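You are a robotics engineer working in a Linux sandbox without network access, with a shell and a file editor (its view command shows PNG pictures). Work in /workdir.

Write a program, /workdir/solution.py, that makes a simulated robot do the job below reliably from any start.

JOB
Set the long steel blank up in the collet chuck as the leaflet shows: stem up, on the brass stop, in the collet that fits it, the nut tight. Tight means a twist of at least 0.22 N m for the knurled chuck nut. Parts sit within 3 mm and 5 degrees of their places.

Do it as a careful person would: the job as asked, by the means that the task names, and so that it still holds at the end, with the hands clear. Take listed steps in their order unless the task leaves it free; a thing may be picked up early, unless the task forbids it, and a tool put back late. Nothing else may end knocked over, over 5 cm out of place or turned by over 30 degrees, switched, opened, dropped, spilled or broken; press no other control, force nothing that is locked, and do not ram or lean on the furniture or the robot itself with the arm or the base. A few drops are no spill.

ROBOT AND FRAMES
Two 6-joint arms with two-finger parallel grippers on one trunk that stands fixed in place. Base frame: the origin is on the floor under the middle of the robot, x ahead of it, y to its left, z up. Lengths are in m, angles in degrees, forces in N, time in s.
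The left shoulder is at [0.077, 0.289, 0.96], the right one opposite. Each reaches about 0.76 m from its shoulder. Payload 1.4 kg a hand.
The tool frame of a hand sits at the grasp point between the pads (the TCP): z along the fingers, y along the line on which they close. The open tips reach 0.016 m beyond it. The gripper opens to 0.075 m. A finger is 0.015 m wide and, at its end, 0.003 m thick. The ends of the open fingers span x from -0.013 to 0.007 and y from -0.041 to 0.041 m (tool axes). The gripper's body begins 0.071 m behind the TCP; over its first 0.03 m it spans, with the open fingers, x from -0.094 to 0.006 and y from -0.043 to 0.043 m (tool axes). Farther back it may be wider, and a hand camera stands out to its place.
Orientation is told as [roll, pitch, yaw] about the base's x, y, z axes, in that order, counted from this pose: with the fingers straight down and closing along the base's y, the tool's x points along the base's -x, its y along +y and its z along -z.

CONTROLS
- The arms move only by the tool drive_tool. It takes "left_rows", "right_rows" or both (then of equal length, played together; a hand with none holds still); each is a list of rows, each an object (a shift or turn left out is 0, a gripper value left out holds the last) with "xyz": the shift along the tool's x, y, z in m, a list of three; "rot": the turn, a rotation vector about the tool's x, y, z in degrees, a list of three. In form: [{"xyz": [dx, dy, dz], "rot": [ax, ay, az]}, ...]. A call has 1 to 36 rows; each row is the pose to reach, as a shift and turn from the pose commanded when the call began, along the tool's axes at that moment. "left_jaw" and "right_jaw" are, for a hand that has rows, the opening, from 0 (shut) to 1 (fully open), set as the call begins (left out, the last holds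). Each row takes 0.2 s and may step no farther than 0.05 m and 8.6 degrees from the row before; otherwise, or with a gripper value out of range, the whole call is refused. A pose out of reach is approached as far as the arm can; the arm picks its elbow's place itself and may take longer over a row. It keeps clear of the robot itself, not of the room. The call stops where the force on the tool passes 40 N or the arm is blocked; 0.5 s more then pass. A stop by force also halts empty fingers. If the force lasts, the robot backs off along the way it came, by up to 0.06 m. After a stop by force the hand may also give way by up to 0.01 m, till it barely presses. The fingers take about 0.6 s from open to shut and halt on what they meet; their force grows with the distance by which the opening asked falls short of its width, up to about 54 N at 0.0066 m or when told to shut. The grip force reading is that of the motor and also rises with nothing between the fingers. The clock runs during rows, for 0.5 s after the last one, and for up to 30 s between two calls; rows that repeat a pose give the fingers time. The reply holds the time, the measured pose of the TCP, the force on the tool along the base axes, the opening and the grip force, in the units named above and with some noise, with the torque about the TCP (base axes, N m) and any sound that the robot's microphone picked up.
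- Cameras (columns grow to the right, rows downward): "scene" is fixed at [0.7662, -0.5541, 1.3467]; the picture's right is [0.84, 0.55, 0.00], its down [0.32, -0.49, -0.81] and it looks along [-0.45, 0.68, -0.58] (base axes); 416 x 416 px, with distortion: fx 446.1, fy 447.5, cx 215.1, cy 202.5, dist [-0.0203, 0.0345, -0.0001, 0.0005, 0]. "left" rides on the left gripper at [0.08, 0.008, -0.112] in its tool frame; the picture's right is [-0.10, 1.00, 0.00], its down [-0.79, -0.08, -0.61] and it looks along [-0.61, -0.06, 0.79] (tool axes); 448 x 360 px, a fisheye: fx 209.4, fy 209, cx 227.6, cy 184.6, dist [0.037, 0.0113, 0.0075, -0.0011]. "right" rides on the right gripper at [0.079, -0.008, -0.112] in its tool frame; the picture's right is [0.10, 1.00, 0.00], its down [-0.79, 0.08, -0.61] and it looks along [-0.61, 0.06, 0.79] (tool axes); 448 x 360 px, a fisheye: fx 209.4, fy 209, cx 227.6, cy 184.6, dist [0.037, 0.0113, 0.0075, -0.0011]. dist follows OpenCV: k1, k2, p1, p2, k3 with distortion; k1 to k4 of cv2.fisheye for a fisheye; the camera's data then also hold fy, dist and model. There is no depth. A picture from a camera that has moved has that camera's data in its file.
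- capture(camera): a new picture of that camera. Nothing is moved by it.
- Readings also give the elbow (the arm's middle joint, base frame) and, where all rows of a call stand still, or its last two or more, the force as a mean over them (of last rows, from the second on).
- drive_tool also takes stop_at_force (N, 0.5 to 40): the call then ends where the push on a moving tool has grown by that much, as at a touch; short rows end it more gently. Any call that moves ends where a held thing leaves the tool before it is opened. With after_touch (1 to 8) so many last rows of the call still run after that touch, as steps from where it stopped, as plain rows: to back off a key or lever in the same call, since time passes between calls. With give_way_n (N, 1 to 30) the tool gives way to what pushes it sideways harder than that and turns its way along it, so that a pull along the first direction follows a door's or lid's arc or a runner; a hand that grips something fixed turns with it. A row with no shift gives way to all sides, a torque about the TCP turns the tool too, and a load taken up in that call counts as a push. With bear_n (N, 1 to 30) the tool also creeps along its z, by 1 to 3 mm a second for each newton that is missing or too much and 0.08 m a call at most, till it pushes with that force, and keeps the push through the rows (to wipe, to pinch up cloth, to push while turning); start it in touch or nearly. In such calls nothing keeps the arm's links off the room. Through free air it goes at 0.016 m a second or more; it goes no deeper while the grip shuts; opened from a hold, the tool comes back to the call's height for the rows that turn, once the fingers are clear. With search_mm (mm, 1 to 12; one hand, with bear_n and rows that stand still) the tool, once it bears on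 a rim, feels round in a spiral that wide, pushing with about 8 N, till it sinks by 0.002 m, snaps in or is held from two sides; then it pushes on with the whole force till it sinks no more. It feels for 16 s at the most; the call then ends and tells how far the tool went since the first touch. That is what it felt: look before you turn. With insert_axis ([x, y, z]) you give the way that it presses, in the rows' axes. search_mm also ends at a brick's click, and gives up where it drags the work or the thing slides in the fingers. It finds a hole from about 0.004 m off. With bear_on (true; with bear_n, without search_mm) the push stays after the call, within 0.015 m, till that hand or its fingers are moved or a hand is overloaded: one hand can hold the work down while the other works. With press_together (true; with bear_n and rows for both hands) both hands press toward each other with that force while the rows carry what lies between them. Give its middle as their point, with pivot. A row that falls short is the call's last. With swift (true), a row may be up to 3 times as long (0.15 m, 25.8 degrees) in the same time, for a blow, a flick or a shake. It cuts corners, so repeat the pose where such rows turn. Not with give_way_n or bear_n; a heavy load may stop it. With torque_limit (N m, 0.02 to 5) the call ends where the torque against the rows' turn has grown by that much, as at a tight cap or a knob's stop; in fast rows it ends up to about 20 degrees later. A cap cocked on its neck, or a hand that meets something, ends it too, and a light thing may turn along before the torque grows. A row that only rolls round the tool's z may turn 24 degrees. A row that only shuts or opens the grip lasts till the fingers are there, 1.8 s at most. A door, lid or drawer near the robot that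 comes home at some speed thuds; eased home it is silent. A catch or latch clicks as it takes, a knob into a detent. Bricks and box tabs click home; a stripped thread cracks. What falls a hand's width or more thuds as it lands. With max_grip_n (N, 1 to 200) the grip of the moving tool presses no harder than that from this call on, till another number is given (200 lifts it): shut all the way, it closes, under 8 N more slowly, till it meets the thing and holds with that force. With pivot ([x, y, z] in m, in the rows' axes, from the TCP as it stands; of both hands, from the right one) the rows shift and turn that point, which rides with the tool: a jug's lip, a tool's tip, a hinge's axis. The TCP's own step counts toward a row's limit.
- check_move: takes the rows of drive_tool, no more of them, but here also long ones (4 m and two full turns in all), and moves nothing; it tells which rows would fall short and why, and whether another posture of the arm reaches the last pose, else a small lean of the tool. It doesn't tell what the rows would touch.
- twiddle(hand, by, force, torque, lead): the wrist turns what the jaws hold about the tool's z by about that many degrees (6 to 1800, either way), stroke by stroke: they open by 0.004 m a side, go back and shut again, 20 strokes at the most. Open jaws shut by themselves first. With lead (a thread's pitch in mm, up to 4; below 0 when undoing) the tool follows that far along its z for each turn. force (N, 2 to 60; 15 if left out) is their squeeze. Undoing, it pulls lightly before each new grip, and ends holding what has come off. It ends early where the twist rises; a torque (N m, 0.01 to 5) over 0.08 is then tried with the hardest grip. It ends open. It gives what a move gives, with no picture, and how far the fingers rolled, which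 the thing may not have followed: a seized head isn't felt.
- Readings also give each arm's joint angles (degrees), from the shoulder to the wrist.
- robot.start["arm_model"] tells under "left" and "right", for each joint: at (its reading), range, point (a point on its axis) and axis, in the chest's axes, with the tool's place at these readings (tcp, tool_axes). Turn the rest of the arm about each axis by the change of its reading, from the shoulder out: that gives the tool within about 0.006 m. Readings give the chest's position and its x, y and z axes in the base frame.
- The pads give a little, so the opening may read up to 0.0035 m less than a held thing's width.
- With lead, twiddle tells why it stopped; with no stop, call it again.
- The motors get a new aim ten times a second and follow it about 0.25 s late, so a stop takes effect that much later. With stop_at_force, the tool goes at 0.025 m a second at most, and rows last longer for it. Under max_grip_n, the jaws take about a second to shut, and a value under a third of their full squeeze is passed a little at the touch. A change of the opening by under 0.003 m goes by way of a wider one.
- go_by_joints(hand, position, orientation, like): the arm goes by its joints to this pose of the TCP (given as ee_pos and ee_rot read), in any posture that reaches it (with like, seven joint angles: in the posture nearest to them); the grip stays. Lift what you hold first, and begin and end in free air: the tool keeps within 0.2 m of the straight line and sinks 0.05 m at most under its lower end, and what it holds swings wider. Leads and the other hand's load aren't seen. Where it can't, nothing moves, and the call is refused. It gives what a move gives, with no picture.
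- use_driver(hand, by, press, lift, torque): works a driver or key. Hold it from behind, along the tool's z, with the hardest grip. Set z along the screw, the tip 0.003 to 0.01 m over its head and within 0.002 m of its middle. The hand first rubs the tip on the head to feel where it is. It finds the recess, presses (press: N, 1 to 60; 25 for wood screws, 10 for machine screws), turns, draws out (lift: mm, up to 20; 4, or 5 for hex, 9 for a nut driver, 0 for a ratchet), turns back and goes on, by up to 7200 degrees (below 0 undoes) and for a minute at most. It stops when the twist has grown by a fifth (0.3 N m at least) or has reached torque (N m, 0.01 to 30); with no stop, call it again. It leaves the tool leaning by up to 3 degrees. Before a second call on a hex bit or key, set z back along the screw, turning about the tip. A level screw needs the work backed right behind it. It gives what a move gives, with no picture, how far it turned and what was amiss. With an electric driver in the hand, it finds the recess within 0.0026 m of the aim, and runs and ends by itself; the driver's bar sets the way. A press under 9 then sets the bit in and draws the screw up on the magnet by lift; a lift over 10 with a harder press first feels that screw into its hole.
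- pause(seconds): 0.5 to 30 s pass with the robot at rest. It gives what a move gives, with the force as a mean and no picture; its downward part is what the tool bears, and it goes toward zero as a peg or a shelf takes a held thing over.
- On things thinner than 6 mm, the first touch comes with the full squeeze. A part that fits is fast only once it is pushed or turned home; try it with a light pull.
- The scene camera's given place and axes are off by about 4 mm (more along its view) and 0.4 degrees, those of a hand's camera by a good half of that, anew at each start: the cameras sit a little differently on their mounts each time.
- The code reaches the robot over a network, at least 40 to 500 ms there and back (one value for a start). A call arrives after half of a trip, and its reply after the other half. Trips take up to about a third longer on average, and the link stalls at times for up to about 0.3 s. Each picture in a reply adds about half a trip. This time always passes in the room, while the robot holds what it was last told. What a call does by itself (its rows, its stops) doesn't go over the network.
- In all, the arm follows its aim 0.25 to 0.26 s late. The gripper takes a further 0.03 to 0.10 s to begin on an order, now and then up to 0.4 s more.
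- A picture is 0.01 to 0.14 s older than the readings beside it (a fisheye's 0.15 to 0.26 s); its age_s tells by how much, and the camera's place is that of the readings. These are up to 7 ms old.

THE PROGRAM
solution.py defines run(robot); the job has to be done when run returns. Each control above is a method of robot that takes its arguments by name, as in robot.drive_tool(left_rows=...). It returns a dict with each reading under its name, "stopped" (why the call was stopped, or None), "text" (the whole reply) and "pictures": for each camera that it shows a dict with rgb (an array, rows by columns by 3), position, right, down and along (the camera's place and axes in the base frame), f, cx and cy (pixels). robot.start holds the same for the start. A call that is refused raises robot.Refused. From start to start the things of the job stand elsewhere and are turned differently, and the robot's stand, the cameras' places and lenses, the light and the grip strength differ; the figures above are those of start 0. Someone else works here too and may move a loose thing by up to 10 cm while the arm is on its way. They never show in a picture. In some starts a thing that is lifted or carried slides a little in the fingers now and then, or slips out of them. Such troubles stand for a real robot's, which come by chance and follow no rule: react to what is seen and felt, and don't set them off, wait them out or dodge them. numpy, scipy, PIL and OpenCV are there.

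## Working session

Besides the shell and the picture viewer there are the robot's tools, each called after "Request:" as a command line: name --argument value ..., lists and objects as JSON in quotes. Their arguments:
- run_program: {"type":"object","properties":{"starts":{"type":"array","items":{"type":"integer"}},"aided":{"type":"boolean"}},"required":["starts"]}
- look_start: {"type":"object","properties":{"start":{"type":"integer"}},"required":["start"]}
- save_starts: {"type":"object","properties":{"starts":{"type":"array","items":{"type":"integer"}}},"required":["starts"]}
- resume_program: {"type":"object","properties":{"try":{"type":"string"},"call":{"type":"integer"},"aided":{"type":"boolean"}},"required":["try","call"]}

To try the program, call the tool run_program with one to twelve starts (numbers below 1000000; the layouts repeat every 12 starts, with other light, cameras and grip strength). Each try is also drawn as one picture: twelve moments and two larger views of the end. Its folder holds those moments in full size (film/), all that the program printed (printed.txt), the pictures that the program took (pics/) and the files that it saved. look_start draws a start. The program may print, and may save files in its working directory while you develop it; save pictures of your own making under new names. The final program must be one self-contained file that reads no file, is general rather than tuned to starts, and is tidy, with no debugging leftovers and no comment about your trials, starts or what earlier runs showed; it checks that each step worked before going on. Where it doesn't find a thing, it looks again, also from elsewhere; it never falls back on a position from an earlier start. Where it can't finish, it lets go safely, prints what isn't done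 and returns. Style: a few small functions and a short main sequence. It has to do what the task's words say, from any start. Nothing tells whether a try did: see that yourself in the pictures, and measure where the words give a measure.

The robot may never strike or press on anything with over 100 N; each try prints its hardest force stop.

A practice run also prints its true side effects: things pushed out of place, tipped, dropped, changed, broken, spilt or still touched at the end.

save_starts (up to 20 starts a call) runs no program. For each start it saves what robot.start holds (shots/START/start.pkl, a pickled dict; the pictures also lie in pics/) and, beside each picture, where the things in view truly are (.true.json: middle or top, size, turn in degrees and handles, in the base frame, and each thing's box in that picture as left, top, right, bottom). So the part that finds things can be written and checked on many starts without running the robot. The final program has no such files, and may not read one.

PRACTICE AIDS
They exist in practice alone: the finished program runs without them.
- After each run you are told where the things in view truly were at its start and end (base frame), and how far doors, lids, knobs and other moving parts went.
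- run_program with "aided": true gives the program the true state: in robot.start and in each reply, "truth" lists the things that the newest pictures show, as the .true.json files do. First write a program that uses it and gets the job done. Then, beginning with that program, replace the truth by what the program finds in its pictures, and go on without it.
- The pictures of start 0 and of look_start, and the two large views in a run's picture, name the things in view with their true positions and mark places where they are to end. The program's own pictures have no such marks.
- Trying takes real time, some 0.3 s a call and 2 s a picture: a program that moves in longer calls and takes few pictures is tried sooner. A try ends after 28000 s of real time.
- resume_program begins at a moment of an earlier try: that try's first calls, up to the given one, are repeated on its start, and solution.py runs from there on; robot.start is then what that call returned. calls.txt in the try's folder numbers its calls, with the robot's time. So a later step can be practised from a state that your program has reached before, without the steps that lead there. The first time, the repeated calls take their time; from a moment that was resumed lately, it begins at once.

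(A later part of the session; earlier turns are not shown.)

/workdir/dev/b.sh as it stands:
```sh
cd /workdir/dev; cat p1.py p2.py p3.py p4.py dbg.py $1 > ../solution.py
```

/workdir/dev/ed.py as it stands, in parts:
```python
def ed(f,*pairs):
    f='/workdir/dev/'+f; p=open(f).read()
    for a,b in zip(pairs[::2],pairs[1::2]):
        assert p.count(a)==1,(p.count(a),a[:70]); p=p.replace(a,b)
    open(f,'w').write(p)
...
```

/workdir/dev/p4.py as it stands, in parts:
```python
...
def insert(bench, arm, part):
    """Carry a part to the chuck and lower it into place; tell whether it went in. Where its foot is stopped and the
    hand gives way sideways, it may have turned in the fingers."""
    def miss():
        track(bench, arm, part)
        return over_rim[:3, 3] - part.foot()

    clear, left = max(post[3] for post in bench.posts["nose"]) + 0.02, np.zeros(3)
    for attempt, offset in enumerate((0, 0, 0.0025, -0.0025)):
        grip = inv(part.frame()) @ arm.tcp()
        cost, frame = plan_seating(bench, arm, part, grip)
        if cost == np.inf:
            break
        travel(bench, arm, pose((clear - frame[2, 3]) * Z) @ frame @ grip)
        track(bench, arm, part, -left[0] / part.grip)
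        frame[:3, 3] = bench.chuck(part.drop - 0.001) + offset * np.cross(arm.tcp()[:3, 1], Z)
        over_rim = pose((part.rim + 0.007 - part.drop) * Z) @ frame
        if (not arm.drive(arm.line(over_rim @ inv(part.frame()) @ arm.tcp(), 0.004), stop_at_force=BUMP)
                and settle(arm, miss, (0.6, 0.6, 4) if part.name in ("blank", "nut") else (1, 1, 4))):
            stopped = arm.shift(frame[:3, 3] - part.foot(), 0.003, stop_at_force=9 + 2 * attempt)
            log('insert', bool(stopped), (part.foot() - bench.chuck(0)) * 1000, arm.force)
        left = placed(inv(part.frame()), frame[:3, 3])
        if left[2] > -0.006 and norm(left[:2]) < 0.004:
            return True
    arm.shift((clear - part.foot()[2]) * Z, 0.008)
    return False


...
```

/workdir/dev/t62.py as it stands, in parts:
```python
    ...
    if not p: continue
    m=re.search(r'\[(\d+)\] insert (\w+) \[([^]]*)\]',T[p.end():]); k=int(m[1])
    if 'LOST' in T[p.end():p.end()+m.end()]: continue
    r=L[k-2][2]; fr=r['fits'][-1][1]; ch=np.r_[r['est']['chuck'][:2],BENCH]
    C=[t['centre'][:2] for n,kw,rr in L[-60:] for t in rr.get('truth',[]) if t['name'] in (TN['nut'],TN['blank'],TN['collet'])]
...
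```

```bash
cd /workdir/dev; cat p3.py; cat o.sh s.sh r.sh ed.py
```

```text
# ---------------------------------------------------------------- the parts

def margins(x, y, z, roll, pitch):
    """How far a part may be shifted (mm) and tilted (degrees) about the place where it is gripped."""
    return np.array([x * MM, y * MM, z * MM, roll * DEG, pitch * DEG, 1e-6])


LOOSE = margins(4, 4, 4, 8, 8)


class Patch:
    """A turned piece of a part: its colour, the share of it that has this colour, and what it is seen on."""

    def __init__(self, colour, fill, ground, radius, low, high):
        self.colour, self.fill, self.ground, self.middle = colour, fill, ground, (low + high) / 2 * MM * Z
        circle = heading(np.arange(12) * 30 * DEG)
        heights = np.interp(circle[:, :1], [-0.7, 0.7], [low, high]) * Z
        self.probes = np.r_[0.7 * radius * circle + 0.85 * heights + 0.15 * heights.mean(0),
                            (radius + 5) * circle + heights + 3 * circle[:, :1] * Z] * MM

    def likeness(self, views, places, axis):
        """For each of these places of the part's foot, how much the views look like the piece, alone on its ground."""
        total, weight = 0, 0.2 * len(views) ** 0.5
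        for view in views:
            sight = places - view.camera()[:3, 3]
            side = unit(np.cross(axis, sight))
            axes = np.stack([np.cross(axis, side) * np.sign(sight @ axis)[:, None], side, axis + 0 * side], 1)
            colours = view.colours(places[:, None] + self.probes @ axes)
            seen, same, ground = (mask.reshape(-1, 2, 12).mean(2).T for mask in
                                  (np.isfinite(colours[0]), self.colour(*colours), self.ground(*colours)))
            (inside, outside), ground = same / (seen + 1e-3), ground[1] / (seen[1] + 1e-3)
            like = np.minimum(inside / self.fill, 1) * (1 - outside) ** 2 * np.minimum(0.45 + ground, 1)
            total, weight = total + like * seen.prod(0), weight + seen.prod(0)
        return total / weight


class Outline:
    """The outline of a convex turned piece of a part, at which a tint falls off."""

    def __init__(self, tint, *profile):
        self.tint, self.solid = tint, turned_solid(*profile)

    def marks(self, view, frame):
        """Points of the part along the outline in a view, and the outward normals in the picture."""
        pixels = view.pixels(placed(frame, self.solid))
        hull = cv2.convexHull(np.float32(pixels), returnPoints=False)[:, 0]
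        hull = np.r_[hull, hull[0]]
        sides = np.diff(pixels[hull], axis=0)
        run = np.r_[0, np.cumsum(norm(sides, axis=1))]
        spots = np.arange(0.01, run[-1], 2.5)
        points = np.transpose([np.interp(spots, run, column) for column in self.solid[hull].T])
        return points, unit(sides[np.searchsorted(run, spots) - 1] @ [[0, -1], [1, 0]])

    def contrast(self, view, pixels, normals):
        fall = view.tone(self.tint, pixels - normals) - view.tone(self.tint, pixels + normals)
        return np.clip(np.nan_to_num(fall if fall.ndim == 2 else norm(fall, axis=2)) / 25, -0.3, 1 / self.tint.ndim)


class Band(Outline):
    """A painted band round a part; its two edges show where it faces the camera."""

    def marks(self, view, frame):
        first, second = self.solid.reshape(2, -1, 3)
        face = unit(np.cross(np.cross(Z, first), second - first))
        shown = (face * unit(placed(inv(frame), view.camera()[:3, 3]) - first)).sum(1) > 0.3
        points, across = np.r_[first[shown], second[shown]], np.r_[second[shown], first[shown]]
        here, onward, beyond = (view.pixels(placed(frame, at)) for at in (points, points + np.cross(Z, points) / 99, across))
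        normals = unit(onward - here) @ [[0, -1], [1, 0]]
        return points, normals * np.sign(((here - beyond) * normals).sum(1, keepdims=True))


class Bore(Outline):
    """The edge of a hole in an end of a part; it shows while that end faces the camera."""

    def marks(self, view, frame):
        points, normals = super().marks(view, frame)
        sight = unit(placed(inv(frame), view.camera()[:3, 3]) - self.solid.mean(0))
        shown = np.full(len(points), sight[2] * (1 if self.solid[0, 2] else -1) > 0.3)
        return points[shown], normals[shown]


class Part:
    """A turned part. Its frame lies at its foot, z along its axis. Sizes (mm) are its radius, its length, where it is
    gripped and how far the fingertips reach past that; heights those of its foot where it stands, meets the chuck, is
    let go and sits; looks the tilts at which it can rest, each with the patches that it then shows, the usual one first."""

    def __init__(self, belief, name, sizes, heights, looks, outlines, sleeve=None):
        self.belief, self.name, self.looks, self.outlines, self.sleeve = belief, name, looks, outlines, sleeve
        self.radius, self.length, self.grip, self.depth = np.multiply(sizes, MM)
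        self.stand, self.rim, self.drop, self.seat = np.multiply(heights, MM)
        self.rim_spheres = turned_solid((sizes[0] - 3, 3), (sizes[0] - 3, sizes[1] / 3))[::8]
        self.anchor, self.holder, self.fallen, self.sleeved = None, None, False, False
        belief.put(name + " swell", np.zeros(3), 0.5)

    def put(self, frame, doubt, holder=None, sleeved=False):
        """Take the part to be at this pose, within these margins."""
        self.anchor, self.holder, self.sleeved = inv(holder.tcp()) @ frame if holder else frame, holder, sleeved
        self.belief.put(self.name, np.zeros(6), doubt)

    def conform(self, sigma):
        """If the part is where it was put, within these margins, hold it to that; tell whether it is."""
        off = self.belief[self.name]
        doubt = self.belief.spread(self.name) + np.diag(sigma ** 2 + margins(0.7, 0.7, 0.7, 1.5, 1.5) ** 2)
        log('  conform', self.name, round(off @ inv(doubt) @ off, 1), (off[:5] / [MM, MM, MM, DEG, DEG]).round(1))
        if off @ inv(doubt) @ off > 16:
            return False
        self.belief.update([self.name], lambda: (self.belief[self.name] / sigma)[:, None] / 10, trust=10)
        return True

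    def rests_flat(self):
        """Hold the part to the level on which it was found; heights are less sure far from the chuck."""
        level = 1 + (norm(self.foot()[:2] - self.belief["chuck"][:2]) / 0.11) ** 2
        return self.conform(margins(level, 99, 99, 99, 1) if is_lying(self.frame()) else margins(99, 99, level, 0.5, 0.5))

    def frame(self):
        frame = self.anchor @ pose(self.grip * Z) @ pose(*self.belief[self.name].reshape(2, 3)) @ pose(-self.grip * Z)
        return self.holder.tcp() @ frame if self.holder else frame

    def foot(self):
        return self.frame()[:3, 3]

    def waist(self):
        """The point of its axis at which it is gripped."""
        return placed(self.frame(), self.grip * Z)

    def likeness(self, view):
        """How well a view shows the part's colour where the part is taken to be."""
        frame = self.frame()
        patch = min(self.looks, key=lambda look: abs(np.cos(look[0] * DEG) - frame[2, 2]))[1]
        return patch.likeness([view], frame[None, :3, 3], frame[:3, 2])[0]

    def posts(self):
        frame = self.frame()
        spine = placed(frame, np.linspace(0, self.length * Z, 6)[0 if frame[2, 2] < 0.9 else 5:])
        return [(x, y, self.radius, z + self.radius * norm(frame[:2, 2])) for x, y, z in spine]

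    def attitudes(self, tilt, level):
        """Its poses when it rests with this tilt at this height; half a turn will do where its ends have one colour."""
        height = {0: self.grip, 180: self.length - self.grip}.get(tilt, self.radius)
        turns = [0] if tilt % 180 == 0 else range(90, 270, 15) if self.name in ("stop", "nut") else range(0, 360, 15)
        return [pose((BENCH + level + height) * Z, turn * DEG * Z) @ pose(turn=tilt * DEG * Y) @ pose(-self.grip * Z)
                for turn in turns]


def is_lying(frame):
    return abs(frame[2, 2]) < 0.7


def make_parts(belief):
    brass, black = Patch(is_brass, 0.9, is_green, 8, 0, 30), Patch(is_black, 0.85, is_green, 21, 0, 24)
    head, band = Patch(is_red, 0.35, is_green, 12.8, 26, 36), Patch(is_red, 0.3, is_green, 18, 27.5, 27.5)
    cone, shank = Patch(is_steel, 0.6, is_green, 10, 0, 22), Patch(is_steel, 0.6, is_green, 6, 0, 60)
    stem = Patch(is_black, 0.3, lambda r, g, b: g > 55, 2.1, 66, 85)
    tail, sleeve = Patch(is_steel, 0.7, is_green, 10.3, 0, 0), Patch(is_white, 0.55, is_grey, 10.5, 0, 15)
    return [Part(belief, "stop", (8.3, 30, 23, 7), (0, 76, 66, 20), [(0, brass), (90, brass)],
                 [Outline(YELLOW, (6.8, 0), (7.8, 1), (7.8, 28.5), (6.4, 29.8))]),
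            Part(belief, "collet", (13, 36, 30, 19), (0, 76, 69, 50), [(0, head), (82, head, cone), (180, tail, band)],
                 [Band(RED, (10.25, 35.8), (7.55, 35.8)), Band(RED, (12.3, 25.7), (12.8, 29.5)),
                  Outline(ANY_TINT, (8.35, 0), (12.8, 29), (10.1, 35.8))]),
            Part(belief, "blank", (6, 85, 49, 7), (10, 86, 54, 50), [(0, stem, sleeve), (0, stem), (90, stem, shank)],
                 [Outline(-BRIGHT, (2.1, 66.5), (2.1, 83.6)), Outline(ANY_TINT, (5, 0), (5.8, 1), (5.8, 61.8), (2.1, 66.5))],
                 [sleeve, Outline(BRIGHT, (11, 0.5), (11, 14.5))]),
            Part(belief, "nut", (21, 26, 15, 7), (0, 93, 70, 68), [(tilt, black) for tilt in (0, 90, 180, 270)],
                 [Outline(-BRIGHT, (20.9, 0), (20.9, 20), (16.5, 25.3)), Bore(ANY_TINT, (7.1, 25.3)), Bore(-BRIGHT, (15.9, 0))])]


def spot(bench, views, part, level, tilt, *patches):
    """Where views of the work place look most like a part that rests at this level with this tilt: (likeness, frame)."""
    centre, attitudes = bench.chuck(0) + 0.08 * bench.leaflet[:3, 0], part.attitudes(tilt, level)
    places = grid(np.r_[centre[:2], placed(attitudes[0], patches[0].middle)[2]], 0.36, 2 * MM)
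    votes = sum(cv2.dilate(np.uint8(patches[0].colour(*colours)), np.ones((11, 11))) - 0.5 * np.isfinite(colours[0])
                for colours in (view.colours(places) for view in views))
    places = places[votes > 0][bench.vacant(places[votes > 0])]
    if not len(places):
        return
    feet = [places - attitude[:3, :3] @ patches[0].middle for attitude in attitudes]
    like = np.prod([[patch.likeness(views, at, attitude[:3, 2]) for at, attitude in zip(feet, attitudes)]
                    for patch in patches], 0) ** (1 / len(patches))
    for _ in range(2):
        turn, best = np.unravel_index(like.argmax(), like.shape)
        distance = norm(places - places[best], axis=1)
        peak = (distance < 0.007) & (like[turn] >= 0.9 * like.max())
        yield like.max(), pose(feet[turn][peak].mean(0), rotvec(attitudes[turn]))
        like[:, distance < 0.03] = 0


GUESSES = np.random.default_rng(0).normal(size=(1000, 6))


def snap(view, part, outlines):
    """The likely change of a part's pose at which its outlines meet the most contrast in a view."""
    frame, camera, best = part.frame(), view.camera(), np.zeros((1, 6))
    marks = [outline.marks(view, frame) for outline in outlines]
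    root = np.linalg.cholesky(part.belief.spread(part.name) + np.diag([1, 1, 1, 0, 0, 0]) * MM ** 2)
    for spread in (1.2, 0.4, 0.15):
        guesses = np.r_[best, np.resize(best, GUESSES.shape) + spread * GUESSES]
        shift, turn = np.split((guesses @ root.T)[:, None], 2, axis=2)
        score = -0.005 * (guesses ** 2).sum(1) * sum(len(points) for points, _ in marks)
        for outline, (points, normals) in zip(outlines, marks):
            moved = placed(frame, points + shift + np.cross(turn, points - part.grip * Z))
            score += outline.contrast(view, view.pixels(moved, camera), normals).sum(1)
        best = guesses[np.argsort(-score)[:5]]
    return root @ best[0]


def fit(view, part, hidden=-1, credit=1):
    """Fit a part's outlines, above a hidden length, to a view; tell the share of them found there, or 0 if it is small.
    The share passes that of the first outline, which tells the part's ends apart, by `credit` at most."""
    belief, swell = part.belief, part.name + " swell"
    outlines = part.outlines + part.sleeve[1:] if part.sleeved else part.outlines
    belief.loosen(swell, 0.22, keep=0.9)
    belief.loosen(part.name, margins(0.5, 0.5, 0.5, 0.1, 0.1))
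    prior = belief.mean.copy(), belief.cov
    belief.mean[belief.slots[part.name]] += snap(view, part, outlines)
    for reach in (2.5, 2):
        rows, in_sight = [], []
        for n, outline in enumerate(outlines):
            points, normals = outline.marks(view, part.frame())
            points, normals = points[points[:, 2] > hidden], normals[points[:, 2] > hidden]
            pixels = view.pixels(placed(part.frame(), points))
            found, steep = steepest(lambda at: view.tone(outline.tint, at, 200), pixels, normals, reach)
            rows.append(np.c_[points, normals, found, np.full(len(found), n)][steep > 5])
            in_sight.append(np.isfinite(view.at(pixels)[:, 0]))
        points, normals, found, which = np.split(np.concatenate(rows), [3, 5, 7], axis=1)
        belief.mean, belief.cov = prior[0].copy(), prior[1]
        if len(points) < 12 or np.concatenate(in_sight).mean() < (0.3 if part.holder else 0.6):
            return 0

        def misfit():
            miss = (view.pixels(placed(part.frame(), points)) - found) * normals
            return (miss.sum(1, keepdims=True) + belief[swell][which.astype(int)]) / 0.3

        belief.update([part.name, swell], misfit, trust=0.3)
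    met, sought = np.bincount(np.int32(which[abs(misfit()) < 2.5]), minlength=1), [seen.sum() for seen in in_sight]
    log('   per', part.name, met, sought)
    share = min(met.sum() / sum(sought), credit + (met[0] + 1) / (sought[0] + 1))
    note_fit(view, part, found, points, share, misfit(), which)
    if share < 0.4:
        belief.mean, belief.cov = prior
    return share * (share >= 0.4)


def fit_views(views, part, frame, again=True):
    """Fit a part that rests at about this pose to several views; tell how well they show it there."""
    part.put(frame, LOOSE)
    if part.sleeve and frame[2, 2] > 0.9 and part.sleeve[0].likeness(views, frame[None, :3, 3], Z)[0] > 0.25:
        part.put(frame, margins(4, 4, 4, 1.5, 1.5), sleeved=True)
    nearest_first = sorted(views, key=lambda view: norm((view.camera() - frame)[:3, 3]))
    shares = [fit(view, part, credit=0.2 if is_lying(frame) else 1) for view in nearest_first]
    flat = again and part.rests_flat()
    log('fit_views', part.name, np.array(shares), flat)
    if again and not flat and part.fallen:
        return fit_views(views, part, part.frame(), again=False)
    part.belief.loosen(part.name, margins(3, 3, 2, 0.3, 0.3) if flat and not is_lying(frame) else margins(3, 3, 3, 4, 4))
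    return np.mean(sorted(shares)[-3:]) * (1 if flat else 0.85)


def locate(bench, views, part, least):
    """Search the whole work place for a part: (score, frame) of the best find, which is kept if it scores enough."""
    before, sleeved = part.anchor if part.anchor is None else part.frame(), part.sleeved
    rests = product((0, BOARD), part.looks) if part.fallen else [(part.stand, part.looks[0])]
    spotted = sorted((find for level, look in rests for find in spot(bench, views, part, level, *look)), key=lambda find: -find[0])
    for like, f in spotted[:6]: log('spot', part.name, round(like, 2), placed(f, part.length / 2 * Z).round(4) * 1000, f[:3, 2])
    fitted = [(like ** 0.5 * fit_views(views, part, frame), frame) for like, frame in spotted if like > max(0.2, spotted[0][0] / 2)]
    score, frame = max([(0, before)] + fitted, key=lambda find: find[0])
    if score > least:
        fit_views(views, part, frame)
    elif fitted:
        part.put(before, LOOSE, sleeved=sleeved)
    log('locate', part.name, round(score, 2), *([] if part.anchor is None else [placed(part.frame(), part.length / 2 * Z).round(4) * 1000, part.frame()[:3, 2]]), tr(part.name))
    return score, frame


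def look_round(bench, point):
    """Views of a place on the bench from several sides, by the hand that is best placed for it."""
    point = np.r_[point[:2], BENCH + 0.02]
    arm = min(bench.arms, key=lambda arm: abs(point[1] - 0.3 * arm.sign) - 0.2 * arm.calibrated - 0.2 * (arm is bench.arm))
    use(bench, arm)
    views = [bench.look(arm)]
    for turn, lean in ((-35, 15), (0, 5), (35, 15)):
        goals = (vantage(bench, arm, point, bearing(arm, point) + turn * DEG, lean * DEG, back) for back in (0.14, 0.2, 0.27))
        goal = next((goal for goal in goals if goal is not None), None)
        if goal is not None:
            travel(bench, arm, goal, JAW)
            views.append(bench.look(arm))
    return views


def hunt(bench, part):
    """Look for a part where it last was, then all over the work place. A doubtful find gets a closer look."""
    last = [] if part.anchor is None else [part.waist()]
    for point in last + [bench.chuck(0) + bench.leaflet[:3, :2] @ shift for shift in ((0.08, 0), (0.1, -0.15), (0.08, 0.12))]:
        for least in (0.5, 0.33):
            views = look_round(bench, point)
            score, frame = locate(bench, views, part, least)
            if score > least:
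                for other in [other for other in bench.loose if other is not part]:
                    locate(bench, views, other, 0.6)
                return
            part.fallen = True
            if score < 0.15:
                break
            point = placed(frame, part.length / 2 * Z)
    raise Trouble(f"the {part.name} was not found")
#!/bin/sh
# o.sh RUN first last
grep -v ' reg ' /workdir/runs/$1/out.txt | grep '^\[' | sed -E 's/swell \[[^]]*\]//; s/ tilt 0 yaw[^ ]* [-0-9.]*//g; s/ \[ ?-?0\. -?0\. 1\.\]//; s/stopped in row ([0-9]+) \([a-z]+ hand\): the (force|held thing|torque)[^[]*/STOP(\1 \2) /; s/\[.stopped in.*//' | awk -F'[][]' -v a=${2:-0} -v b=${3:-9999} '$2>=a && $2<=b' | cut -c1-160
#!/bin/sh
# s.sh PREFIX : one line a run
for d in $(ls -d /workdir/runs/$1* | sort -V); do echo "$(basename $d): $(awk '/plan (stop|collet|blank|nut)/{printf "| %s %s%s ", $3, substr($4,1,1), $5; h=0} /held/&&!/thing/{if(!h){s=$0; sub(/.*err /,"",s); sub(/ foot.*/,"",s); printf "%s ", s}; h=1} /SLID/{printf "SLID%s ",$1} /LOST/{printf "LOST%s ",$1} /insert True/{printf "BLOCK%s ",$1} /! drive/&&!/torque grew/{printf "!%s ",$1}' $d/out.txt)"; done
#!/bin/sh
# r.sh PREFIX : recovery log
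for d in $(ls -d /workdir/runs/$1* | sort -V); do echo "== $(basename $d)"; awk '/\] plan /{p=$3} /\] DROP/{p=$3} (/\] locate/&&$3==p)||/\] (plan|DROP|FAIL|brass|seated|SLID|insert True)/||/LOST/&&!/slipped/||/! drive/&&!/torque grew|held thing/{print} /\] plan /{h=0} /\] held/&&!h{print; h=1}' $d/out.txt | sed -E 's/array//; s/ None$//; s/ foot.*//; s/ yaw [-0-9.]*//; s/ ?\[ ?-?0\. -?0\. 1\.\ ?]//; s/(plan [a-z]+ [a-z]+ [-0-9]+ \[[^]]*\]) \[[^]]*\]/\1/; s/\[.stopped in.*//' | cut -c1-120; done
def ed(f,*pairs):
    f='/workdir/dev/'+f; p=open(f).read()
    for a,b in zip(pairs[::2],pairs[1::2]):
        assert p.count(a)==1,(p.count(a),a[:70]); p=p.replace(a,b)
    open(f,'w').write(p)
def sec(f,a,b,new):
    f='/workdir/dev/'+f; p=open(f).read(); i=p.index(a); j=p.index(b,i+1) if b else len(p)
    open(f,'w').write(p[:i]+new+p[j:])
```

```bash
cd /workdir/dev; python3 - <<'E'
from ed import *
ed('t62.py',"T[p.end():]); k=int(m[1])","T[p.end():])\n    if not m: continue\n    k=int(m[1])")
E
python3 t62.py
```

```text
l 0 02930 0.4 1.1 0.1 - - 53.32 [0, 1, 3, 5, 6]
l 0 02954 0.9 1.0 -0.9 - - 53.72 [0, 1, 3, 5, 6]
l 0 03278 0.4 0.8 -0.5 - - 52.75 [1, 2, 3, 5, 6]
l 0 03578 1.2 0.4 -0.4 S - 54.16 [0, 1, 3, 5, 6]
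l 20 03270 -1.8 -0.1 0.1 - - 53.08 [0, 1, 2, 3, 6]
l 20 03382 -1.6 0.6 -0.4 - - 53.62 [0, 1, 2, 3, 6]
l 30 02933 -1.4 0.1 -0.6 - - 53.68 [1, 2]
l 30 03269 -2.4 0.5 0.7 S - 50.86 [0, 1, 2, 3, 7]
l 30 03381 -2.3 0.9 -0.6 - B 85.08 [0, 1, 2, 3]
l 30 03533 -2.1 0.2 -0.7 - - 53.63 [0, 1, 3]
l 30 03569 -1.5 0.7 0.2 - - 55.83 [0, 1, 2, 3]
l 35 02951 -1.3 -0.2 -0.6 - - 54.53 [0, 3]
l 35 03275 -1.2 -0.1 -0.7 - B 81.01 [0, 3]
r 25 02953 -0.5 -0.2 0.2 - - 53.33 [0, 1, 2, 3, 4, 5, 6, 7]
r 25 03277 1.1 -0.1 0.1 S - 53.0 [0, 1, 2, 3, 4, 5, 6, 7]
r 25 03280 0.3 -1.3 1.1 - - 54.16 [0, 1, 2, 3, 4, 5, 6, 7]
r 25 03544 -1.1 -0.1 1.9 - - 53.54 [0, 1, 2, 3, 4, 5, 6, 7]
r 25 03577 0.7 -0.2 0.5 - - 53.58 [0, 1, 2, 3, 4, 5, 6, 7]
r 30 02948 -0.8 -0.4 1.3 - - 54.18 [0, 1, 2, 3, 4, 5, 7]
r 30 03272 -0.3 -1.2 1.4 - - 54.21 [0, 1, 2, 3, 4, 5, 7]
r 30 03548 0.8 -0.1 0.6 - - 53.93 [0, 1, 2, 3, 4, 5, 7]
r 35 02943 -0.2 -0.8 1.3 - - 52.88 [0, 1, 2, 3, 4]
r 35 02949 0.3 -0.8 1.3 - - 52.55 [0, 1, 2, 3, 4, 5]
r 35 02955 -0.2 -0.9 1.3 - - 52.44 [0, 1, 2, 3, 4, 5]
r 35 03271 0.8 -0.8 0.3 - - 54.61 [0, 2, 4]
r 35 03273 -0.4 -0.2 1.0 - - 52.91 [0, 1, 2, 3, 4, 5]
r 35 03279 -0.9 -0.9 1.1 - B 84.17 [0, 1, 2, 3, 4, 5]
r 35 03537 -2.6 -0.5 2.6 S B 87.23 [0, 1, 2, 3, 4, 5]
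r 40 02935 -1.6 -0.6 0.6 - - 55.84 [0, 2, 4, 5]
r 40 02950 -0.3 -0.6 1.1 - - 53.81 [0, 1, 2, 3, 4, 5]
r 40 03274 -1.7 -1.3 2.0 S B 87.32 [0, 1, 2, 4, 5]
r 40 03352 0.1 -1.1 0.0 - B 81.28 [2, 4]
r 40 03376 -0.5 -1.3 0.1 - - 51.86 [0, 4, 5]
r 40 03535 -0.2 -1.3 -0.2 - - 55.44 [0, 2, 4, 5]
l [-0.98  0.45 -0.33] [1.2  0.43 0.44]
r [-0.34 -0.7   0.93] [0.89 0.43 0.71]
```

```bash
cd /workdir/dev; mkdir -p bak035; cp p1.py p2.py p3.py p4.py bak035/; python3 - <<'E'
from ed import *
ed('p4.py',"enumerate((0, 0, 0.0025, -0.0025))","enumerate((0, -0.001, -0.0025, 0.002))")
E
sh b.sh; python3 -c "import ast;ast.parse(open('/workdir/solution.py').read())"
```

```text
(no output)
```

Request:
run_program --starts '[91,92,93,94,95,96,97,98,99,100,101,102]' --aided false

```text
start 91: the program ran to its end; ended at 582 s after 315 calls; force stops 0; side effects: none; picture: runs/036_start91/film.png
truly, at the start (base frame, m): depth stop middle [0.373, -0.068, 0.735], turned -21.0 degrees; red-ringed collet middle [0.425, 0.209, 0.738], turned -24.0 degrees; long steel blank middle [0.599, -0.009, 0.772], turned -50.0 degrees; knurled chuck nut middle [0.473, 0.155, 0.733], turned -70.0 degrees; yellow-ringed collet middle [0.277, 0.117, 0.748], turned -45.0 degrees; blue-ringed collet middle [0.364, 0.204, 0.748], turned -45.0 degrees; collet board middle [0.32, 0.16, 0.729], turned -45.0 degrees; chuck parts board middle [0.548, -0.052, 0.732], turned -50.0 degrees; round nozzle middle [0.574, -0.185, 0.746], turned -45.0 degrees; collet chuck leaflet middle [0.609, 0.198, 0.867], turned -46.0 degrees; coolant valve fitting middle [0.634, -0.125, 0.759], turned -45.0 degrees; two-way branch middle [0.625, -0.236, 0.752], turned -45.0 degrees; hose board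 middle [0.631, -0.179, 0.73], turned -45.0 degrees; short hose piece middle [0.689, -0.173, 0.751], turned -45.0 degrees
truly, at the end (base frame, m): long steel blank middle [0.395, 0.009, 0.812], turned -64.0 degrees; knurled chuck nut middle [0.395, 0.009, 0.797], turned -95.0 degrees; blue-ringed collet middle [0.364, 0.204, 0.748], turned -45.0 degrees; collet board middle [0.32, 0.16, 0.729], turned -45.0 degrees; yellow-ringed collet middle [0.277, 0.117, 0.748], turned -45.0 degrees
the blank slipped out of the fingers
The nut went down by 4.2 mm and bore 0.58 N m.

start 92: the program ran to its end; ended at 492 s after 272 calls; force stops 0; side effects: none; picture: runs/036_start92/film.png
truly, at the start (base frame, m): depth stop middle [0.338, 0.073, 0.735], turned 33.0 degrees; red-ringed collet middle [0.634, 0.027, 0.738], turned -115.0 degrees; long steel blank middle [0.563, -0.018, 0.772], turned -48.0 degrees; knurled chuck nut middle [0.506, 0.132, 0.733], turned 42.0 degrees; yellow-ringed collet middle [0.277, 0.117, 0.748], turned -45.0 degrees; blue-ringed collet middle [0.364, 0.204, 0.748], turned -45.0 degrees; collet board middle [0.32, 0.16, 0.729], turned -45.0 degrees; chuck parts board middle [0.514, -0.062, 0.732], turned -48.0 degrees; round nozzle middle [0.574, -0.185, 0.746], turned -45.0 degrees; collet chuck leaflet middle [0.601, 0.215, 0.867], turned -45.0 degrees; coolant valve fitting middle [0.634, -0.125, 0.759], turned -45.0 degrees; two-way branch middle [0.625, -0.236, 0.752], turned -45.0 degrees; hose board middle [0.631, -0.179, 0.73], turned -45.0 degrees; short hose piece middle [0.689, -0.173, 0.751], turned -45.0 degrees
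truly, at the end (base frame, m): long steel blank middle [0.396, 0.01, 0.812], turned -38.0 degrees; knurled chuck nut middle [0.395, 0.009, 0.797], turned 46.0 degrees; blue-ringed collet middle [0.364, 0.204, 0.748], turned -45.0 degrees; collet board middle [0.32, 0.16, 0.729], turned -45.0 degrees; yellow-ringed collet middle [0.277, 0.117, 0.748], turned -45.0 degrees
The nut went down by 3.6 mm and bore 0.59 N m.

start 93: the program ran to its end; ended at 525 s after 260 calls; force stops 0; side effects: none; picture: runs/036_start93/film.png
truly, at the start (base frame, m): depth stop middle [0.494, 0.047, 0.735], turned -75.0 degrees; red-ringed collet middle [0.395, 0.13, 0.738], turned 58.0 degrees; long steel blank middle [0.587, 0.038, 0.772], turned -43.0 degrees; knurled chuck nut middle [0.685, -0.032, 0.733], turned 93.0 degrees; yellow-ringed collet middle [0.277, 0.117, 0.748], turned -45.0 degrees; blue-ringed collet middle [0.364, 0.204, 0.748], turned -45.0 degrees; collet board middle [0.32, 0.16, 0.729], turned -45.0 degrees; collet chuck leaflet middle [0.598, 0.213, 0.867], turned -44.0 degrees; chuck parts board middle [0.542, -0.01, 0.732], turned -43.0 degrees; round nozzle middle [0.574, -0.185, 0.746], turned -45.0 degrees; coolant valve fitting middle [0.634, -0.125, 0.759], turned -45.0 degrees
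truly, at the end (base frame, m): red-ringed collet middle [0.395, 0.009, 0.788], turned -7.0 degrees; long steel blank middle [0.395, 0.009, 0.812], turned -53.0 degrees; knurled chuck nut middle [0.395, 0.009, 0.797], turned 89.0 degrees; blue-ringed collet middle [0.364, 0.204, 0.748], turned -45.0 degrees; yellow-ringed collet middle [0.277, 0.117, 0.748], turned -45.0 degrees; collet board middle [0.32, 0.16, 0.729], turned -45.0 degrees
The nut went down by 5.1 mm and bore 0.62 N m.

start 94: the program ran to its end; ended at 438 s after 254 calls; force stops 0; side effects: none; picture: runs/036_start94/film.png
truly, at the start (base frame, m): depth stop middle [0.43, 0.167, 0.735], turned -132.0 degrees; red-ringed collet middle [0.479, 0.205, 0.738], turned -130.0 degrees; long steel blank middle [0.563, 0.055, 0.772], turned -25.0 degrees; knurled chuck nut middle [0.679, -0.024, 0.733], turned -113.0 degrees; blue-ringed collet middle [0.364, 0.204, 0.748], turned -45.0 degrees; yellow-ringed collet middle [0.277, 0.117, 0.748], turned -45.0 degrees; collet board middle [0.32, 0.16, 0.729], turned -45.0 degrees; collet chuck leaflet middle [0.601, 0.215, 0.867], turned -45.0 degrees; chuck parts board middle [0.535, -0.004, 0.732], turned -25.0 degrees; round nozzle middle [0.574, -0.185, 0.746], turned -45.0 degrees; two-way branch middle [0.625, -0.236, 0.752], turned -45.0 degrees
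truly, at the end (base frame, m): red-ringed collet middle [0.395, 0.009, 0.788], turned -169.0 degrees; long steel blank middle [0.395, 0.009, 0.812], turned -35.0 degrees; knurled chuck nut middle [0.395, 0.009, 0.797], turned -115.0 degrees; blue-ringed collet middle [0.364, 0.204, 0.748], turned -45.0 degrees; yellow-ringed collet middle [0.277, 0.117, 0.748], turned -45.0 degrees; collet board middle [0.32, 0.16, 0.729], turned -45.0 degrees
The nut went down by 4.5 mm and bore 0.50 N m.

start 95: the program ran to its end; ended at 463 s after 282 calls; force stops 0; side effects: none; picture: runs/036_start95/film.png
truly, at the start (base frame, m): depth stop middle [0.487, 0.136, 0.735], turned -63.0 degrees; red-ringed collet middle [0.561, 0.156, 0.738], turned -172.0 degrees; long steel blank middle [0.654, -0.087, 0.772], turned -84.0 degrees; knurled chuck nut middle [0.604, 0.038, 0.733], turned -17.0 degrees; yellow-ringed collet middle [0.478, 0.237, 0.748], turned -90.0 degrees; round nozzle middle [0.475, -0.187, 0.746], turned -90.0 degrees; two-way branch middle [0.475, -0.259, 0.752], turned -90.0 degrees; collet board middle [0.54, 0.237, 0.729], turned -90.0 degrees; coolant valve fitting middle [0.56, -0.187, 0.759], turned -90.0 degrees; hose board middle [0.52, -0.223, 0.73], turned -90.0 degrees; blue-ringed collet middle [0.602, 0.237, 0.748], turned -90.0 degrees; chuck parts board middle [0.588, -0.094, 0.732], turned -84.0 degrees; short hose piece middle [0.565, -0.259, 0.751], turned -90.0 degrees
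truly, at the end (base frame, m): long steel blank middle [0.486, 0.077, 0.812], turned -69.0 degrees; knurled chuck nut middle [0.486, 0.077, 0.796], turned -92.0 degrees; two-way branch middle [0.475, -0.259, 0.752], turned -90.0 degrees; yellow-ringed collet middle [0.478, 0.237, 0.748], turned -90.0 degrees; round nozzle middle [0.475, -0.187, 0.746], turned -90.0 degrees
The nut went down by 4.3 mm and bore 0.41 N m.

start 96: the program ran to its end; ended at 496 s after 277 calls; force stops 0; side effects: none; picture: runs/036_start96/film.png
truly, at the start (base frame, m): depth stop middle [0.583, -0.093, 0.735], turned 144.0 degrees; red-ringed collet middle [0.455, 0.123, 0.738], turned -141.0 degrees; long steel blank middle [0.579, -0.004, 0.772], turned -38.0 degrees; knurled chuck nut middle [0.489, 0.046, 0.733], turned 11.0 degrees; blue-ringed collet middle [0.364, 0.204, 0.748], turned -45.0 degrees; yellow-ringed collet middle [0.277, 0.117, 0.748], turned -45.0 degrees; collet board middle [0.32, 0.16, 0.729], turned -45.0 degrees; collet chuck leaflet middle [0.606, 0.169, 0.867], turned -42.0 degrees; chuck parts board middle [0.538, -0.055, 0.732], turned -38.0 degrees; round nozzle middle [0.574, -0.185, 0.746], turned -45.0 degrees
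truly, at the end (base frame, m): long steel blank middle [0.396, 0.01, 0.812], turned -19.0 degrees; knurled chuck nut middle [0.395, 0.009, 0.797], turned -54.0 degrees; blue-ringed collet middle [0.364, 0.204, 0.748], turned -45.0 degrees; yellow-ringed collet middle [0.277, 0.117, 0.748], turned -45.0 degrees; collet board middle [0.32, 0.16, 0.729], turned -45.0 degrees
The nut went down by 3.8 mm and bore 0.58 N m.

start 97: the program ran to its end; ended at 458 s after 245 calls; force stops 0; side effects: none; picture: runs/036_start97/film.png
truly, at the start (base frame, m): depth stop middle [0.46, 0.155, 0.735], turned 83.0 degrees; red-ringed collet middle [0.499, 0.024, 0.738], turned 103.0 degrees; long steel blank middle [0.602, -0.036, 0.772], turned -47.0 degrees; knurled chuck nut middle [0.577, 0.071, 0.733], turned -178.0 degrees; blue-ringed collet middle [0.364, 0.204, 0.748], turned -45.0 degrees; yellow-ringed collet middle [0.277, 0.117, 0.748], turned -45.0 degrees; collet board middle [0.32, 0.16, 0.729], turned -45.0 degrees; collet chuck leaflet middle [0.601, 0.215, 0.867], turned -45.0 degrees; chuck parts board middle [0.554, -0.081, 0.732], turned -47.0 degrees; round nozzle middle [0.574, -0.185, 0.746], turned -45.0 degrees; coolant valve fitting middle [0.634, -0.125, 0.759], turned -45.0 degrees; two-way branch middle [0.625, -0.236, 0.752], turned -45.0 degrees; hose board middle [0.631, -0.179, 0.73], turned -45.0 degrees; short hose piece middle [0.689, -0.173, 0.751], turned -45.0 degrees
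truly, at the end (base frame, m): long steel blank middle [0.395, 0.009, 0.812], turned -27.0 degrees; knurled chuck nut middle [0.395, 0.009, 0.797], turned 148.0 degrees; blue-ringed collet middle [0.364, 0.204, 0.748], turned -45.0 degrees; yellow-ringed collet middle [0.277, 0.117, 0.748], turned -45.0 degrees; collet board middle [0.32, 0.16, 0.729], turned -45.0 degrees
The nut went down by 3.9 mm and bore 0.50 N m.

start 98: the program ran to its end; ended at 573 s after 268 calls; force stops 0; side effects: none; picture: runs/036_start98/film.png
truly, at the start (base frame, m): depth stop middle [0.395, -0.088, 0.735], turned -100.0 degrees; red-ringed collet middle [0.499, -0.007, 0.738], turned -52.0 degrees; long steel blank middle [0.622, 0.001, 0.772], turned -41.0 degrees; knurled chuck nut middle [0.488, 0.144, 0.733], turned -172.0 degrees; yellow-ringed collet middle [0.276, 0.117, 0.748], turned -45.0 degrees; blue-ringed collet middle [0.364, 0.204, 0.748], turned -45.0 degrees; collet board middle [0.32, 0.161, 0.729], turned -45.0 degrees; collet chuck leaflet middle [0.606, 0.218, 0.867], turned -46.0 degrees; round nozzle middle [0.574, -0.185, 0.746], turned -45.0 degrees; chuck parts board middle [0.578, -0.049, 0.732], turned -41.0 degrees; coolant valve fitting middle [0.634, -0.125, 0.759], turned -45.0 degrees; two-way branch middle [0.625, -0.236, 0.752], turned -45.0 degrees; hose board middle [0.631, -0.179, 0.73], turned -45.0 degrees; short hose piece middle [0.689, -0.173, 0.751], turned -45.0 degrees
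truly, at the end (base frame, m): long steel blank middle [0.396, 0.01, 0.812], turned -40.0 degrees; knurled chuck nut middle [0.395, 0.009, 0.796], turned 94.0 degrees; blue-ringed collet middle [0.364, 0.204, 0.748], turned -45.0 degrees; yellow-ringed collet middle [0.276, 0.117, 0.748], turned -45.0 degrees; collet board middle [0.32, 0.161, 0.729], turned -45.0 degrees
The nut went down by 4.1 mm and bore 0.48 N m.

start 99: the program ran to its end; ended at 227 s after 102 calls; force stops 0; side effects: none; picture: runs/036_start99/film.png
truly, at the start (base frame, m): depth stop middle [0.69, -0.039, 0.735], turned 109.0 degrees; red-ringed collet middle [0.408, 0.145, 0.738], turned -157.0 degrees; long steel blank middle [0.593, -0.019, 0.772], turned -45.0 degrees; knurled chuck nut middle [0.503, 0.086, 0.733], turned 49.0 degrees; yellow-ringed collet middle [0.277, 0.117, 0.748], turned -45.0 degrees; blue-ringed collet middle [0.364, 0.204, 0.748], turned -45.0 degrees; collet board middle [0.32, 0.16, 0.729], turned -45.0 degrees; collet chuck leaflet middle [0.608, 0.178, 0.867], turned -47.0 degrees; chuck parts board middle [0.547, -0.066, 0.732], turned -45.0 degrees; round nozzle middle [0.574, -0.185, 0.746], turned -45.0 degrees; coolant valve fitting middle [0.634, -0.125, 0.759], turned -45.0 degrees; two-way branch middle [0.625, -0.236, 0.752], turned -45.0 degrees; hose board middle [0.631, -0.179, 0.73], turned -45.0 degrees; short hose piece middle [0.689, -0.173, 0.751], turned -45.0 degrees
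truly, at the end (base frame, m): depth stop middle [0.714, -0.115, 0.728], turned 23.0 degrees; red-ringed collet middle [0.408, 0.145, 0.738], turned -157.0 degrees; long steel blank middle [0.593, -0.019, 0.772], turned -45.0 degrees; knurled chuck nut middle [0.503, 0.086, 0.733], turned 49.0 degrees; blue-ringed collet middle [0.364, 0.204, 0.748], turned -45.0 degrees; collet board middle [0.32, 0.16, 0.729], turned -45.0 degrees; yellow-ringed collet middle [0.277, 0.117, 0.748], turned -45.0 degrees
the stop slipped out of the fingers
Stopped, since the stop is out of reach. Not done: the stop is not on the chuck, the collet is not on the chuck, the blank is not on the chuck, the nut is not on the chuck, the nut is not tight.

start 100: the program ran to its end; ended at 501 s after 280 calls; force stops 0; side effects: none; picture: runs/036_start100/film.png
truly, at the start (base frame, m): depth stop middle [0.571, 0.103, 0.735], turned 8.0 degrees; red-ringed collet middle [0.568, 0.183, 0.738], turned 120.0 degrees; long steel blank middle [0.624, -0.027, 0.772], turned -106.0 degrees; knurled chuck nut middle [0.433, 0.183, 0.738], turned 116.0 degrees; yellow-ringed collet middle [0.478, 0.287, 0.748], turned -90.0 degrees; collet board middle [0.54, 0.287, 0.729], turned -90.0 degrees; round nozzle middle [0.475, -0.137, 0.746], turned -90.0 degrees; two-way branch middle [0.475, -0.209, 0.752], turned -90.0 degrees; blue-ringed collet middle [0.602, 0.287, 0.748], turned -90.0 degrees; coolant valve fitting middle [0.56, -0.137, 0.759], turned -90.0 degrees; hose board middle [0.52, -0.173, 0.73], turned -90.0 degrees; chuck parts board middle [0.561, -0.009, 0.732], turned -106.0 degrees; short hose piece middle [0.565, -0.209, 0.751], turned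 -90.0 degrees
truly, at the end (base frame, m): long steel blank middle [0.486, 0.127, 0.812], turned -93.0 degrees; knurled chuck nut middle [0.486, 0.127, 0.796], turned 48.0 degrees; yellow-ringed collet middle [0.478, 0.287, 0.748], turned -90.0 degrees; two-way branch middle [0.475, -0.209, 0.752], turned -90.0 degrees
the stop is not where it was
The nut went down by 4.4 mm and bore 0.48 N m.

start 101: the program ran to its end; ended at 500 s after 285 calls; force stops 0; side effects: none; picture: runs/036_start101/film.png
truly, at the start (base frame, m): depth stop middle [0.447, -0.056, 0.735], turned -14.0 degrees; red-ringed collet middle [0.407, 0.113, 0.738], turned -1.0 degrees; long steel blank middle [0.575, -0.02, 0.772], turned -41.0 degrees; knurled chuck nut middle [0.469, 0.085, 0.733], turned 123.0 degrees; yellow-ringed collet middle [0.277, 0.117, 0.748], turned -45.0 degrees; blue-ringed collet middle [0.364, 0.204, 0.748], turned -45.0 degrees; collet board middle [0.32, 0.16, 0.729], turned -45.0 degrees; collet chuck leaflet middle [0.623, 0.191, 0.867], turned -45.0 degrees; chuck parts board middle [0.532, -0.071, 0.732], turned -41.0 degrees; round nozzle middle [0.574, -0.185, 0.746], turned -45.0 degrees; coolant valve fitting middle [0.634, -0.125, 0.759], turned -45.0 degrees
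truly, at the end (base frame, m): long steel blank middle [0.395, 0.009, 0.812], turned -31.0 degrees; knurled chuck nut middle [0.395, 0.009, 0.797], turned 90.0 degrees; blue-ringed collet middle [0.364, 0.204, 0.748], turned -45.0 degrees; collet board middle [0.32, 0.16, 0.729], turned -45.0 degrees; yellow-ringed collet middle [0.277, 0.117, 0.748], turned -45.0 degrees
the nut is not where it was
The nut went down by 4.0 mm and bore 0.58 N m.

start 102: the program ran to its end; ended at 505 s after 282 calls; force stops 0; side effects: none; picture: runs/036_start102/film.png
truly, at the start (base frame, m): depth stop middle [0.423, 0.444, 0.735], turned 109.0 degrees; red-ringed collet middle [0.427, 0.238, 0.738], turned -17.0 degrees; long steel blank middle [0.573, 0.371, 0.772], turned -38.0 degrees; knurled chuck nut middle [0.266, 0.356, 0.733], turned -51.0 degrees; yellow-ringed collet middle [0.241, 0.435, 0.748], turned -45.0 degrees; blue-ringed collet middle [0.329, 0.522, 0.748], turned -45.0 degrees; collet board middle [0.285, 0.479, 0.729], turned -45.0 degrees; collet chuck leaflet middle [0.565, 0.533, 0.867], turned -45.0 degrees; chuck parts board middle [0.533, 0.318, 0.732], turned -38.0 degrees; round nozzle middle [0.539, 0.133, 0.746], turned -45.0 degrees; two-way branch middle [0.59, 0.082, 0.752], turned -45.0 degrees; coolant valve fitting middle [0.599, 0.193, 0.759], turned -45.0 degrees; hose board middle [0.596, 0.139, 0.73], turned -45.0 degrees
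truly, at the end (base frame, m): long steel blank middle [0.36, 0.327, 0.812], turned 37.0 degrees; knurled chuck nut middle [0.36, 0.327, 0.796], turned 118.0 degrees; yellow-ringed collet middle [0.241, 0.435, 0.748], turned -45.0 degrees; collet board middle [0.285, 0.479, 0.729], turned -45.0 degrees; blue-ringed collet middle [0.329, 0.522, 0.748], turned -45.0 degrees; collet chuck leaflet middle [0.565, 0.533, 0.867], turned -45.0 degrees; chuck parts board middle [0.533, 0.318, 0.732], turned -38.0 degrees
the stop is not where it was
the stop slipped out of the fingers
The nut went down by 4.2 mm and bore 0.51 N m.
```

```bash
cd /workdir/dev; sh s.sh 036; sh o.sh 036_start99 40 120 | grep -v ' per \| conform\| fit \|miss' | head -60
```

```text
036_start91: | stop l0 | collet l0 | blank r35 ![139] LOST[140] | blank l40 ![197] BLOCK[197] | nut l0 
036_start92: | stop r0 | collet l40 | blank r25 | nut l0 
036_start93: | stop l5 | collet l0 | blank l30 | nut r50 
036_start94: | stop l0 | collet l-5 | blank l20 | nut r50 
036_start95: | stop l5 | collet l10 | blank r40 | nut l30 
036_start96: | stop r30 | collet l5 | blank r30 | nut l10 
036_start97: | stop l10 | collet l15 | blank r35 | nut l25 
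036_start98: | stop r5 | collet r15 | blank r40 | nut l5 
036_start99: | stop r50 ![85] LOST[86] 
036_start100: | stop l20 LOST[38] | stop l20 | collet l15 | blank r40 ![156] BLOCK[156] | nut l10 
036_start101: | stop r0 | collet l0 | blank r25 | nut l0 LOST[172] | nut l10 
036_start102: | stop l0 LOST[36] | stop l0 ![64] LOST[65] | stop l0 | collet l0 | blank l0 | nut l0 
[43] spot stop 0.83 [692.7 -49.7 735. ]
[43] spot stop 0.46 [253.3 99. 735. ]
[43] fit_views stop [0. 1. 0. 1.] True
[43] fit_views stop [0. 0. 0. 0.] True
[43] fit_views stop [0. 1. 0. 1.] True
[43] locate stop 0.61 [691.7 -49.7 735.9] None
[43] spot collet 0.88 [405.7 136.6 738. ]
[43] spot collet 0.41 [ 580.7 -221.7 738. ]
[43] fit_views collet [0.88 0.86 0. 0.85] True
[43] fit_views collet [0.89 0.86 0. 0.84] True
[43] locate collet 0.81 [406.4 136.6 736.8] [-0.01 -0. 1. ] None
[43] spot blank 0.64 [594.3 -31.3 772.5]
[43] spot blank 0.44 [356.7 172.3 772.5]
[43] fit_views blank [0.6 0. 0. 0.65] True
[43] fit_views blank [0. 0. 0. 0.] True
[43] locate blank 0.33 [592.4 -27.3 772.5] [0. 0.01 1. ] None
[43] spot nut 0.8 [499.1 77.1 733. ]
[43] spot nut 0.55 [586.4 -3.4 733. ]
[43] fit_views nut [0.88 0.98 0.98 0.98] True
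[43] fit_views nut [0. 0. 0. 0.44] True
[43] fit_views nut [0.9 0.97 0.98 1. ] True
[43] locate nut 0.88 [502. 77.3 731.8] [-0. 0.01 1. ] None
[43] plan stop right 50 [4.48 1.15] [21.91 77.02 44.66 7.33 -1.48 -1.23] roll 0 spare 18 
[83] width 15.299999999999999
[85] ! drive_tool STOP(9 held thing) 
[86] LOST the stop slipped out of the fingers
[86] truth None None None None
[98] spot stop 0.89 [ 707.5 -120.3 728.3] [-0.26 0.97 0. ]
[98] spot stop 0.61 [ 694.8 -119.3 738.3] [-0.26 0.97 0. ]
[98] spot stop 0.44 [ 707.4 -114.2 735. ]
[98] spot stop 0.37 [ 696.7 -114.5 745. ]
[98] spot stop 0.35 [ 780.5 -301.3 745. ]
[98] spot stop 0.22 [ 676.5 -110.3 735. ]
[98] fit_views stop [0.89 0.94 0. 0.9 ] True
[98] fit_views stop [0.81 0.75 0. 1. ] True
[98] fit_views stop [0.92 0.94 0. 1. ] True
[98] locate stop 0.86 [ 710.9 -120.9 725.5] [-0.39 0.92 0.01] None
[98] spot collet 0.71 [410.1 133. 738. ]
[98] spot collet 0.54 [415.5 98.7 738. ]
[98] fit_views collet [0. 0. 0. 0.81] True
[98] fit_views collet [0. 0. 0. 0.57] False
[98] locate collet 0.23 [406.4 136.6 736.8] [-0.01 -0. 1. ] None
[98] spot blank 0.7 [591.9 -26.4 772.5]
[98] spot blank 0.47 [548.5 -65.3 772.5]
[98] fit_views blank [0. 0.68 0.68 0.55] True
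[98] fit_views blank [0. 0. 0. 0.] True
[98] locate blank 0.53 [592.4 -27.3 772.5] [0. 0.01 1. ] None
[98] spot nut 0.84 [502.4 73.2 733. ]
[98] spot nut 0.25 [497.2 102.7 733. ]
[98] fit_views nut [0. 0. 0.98 0.96] True
[98] locate nut 0.59 [502. 77.3 731.8] [-0. 0.01 1. ] None
[102] cpu 29.201160274
```

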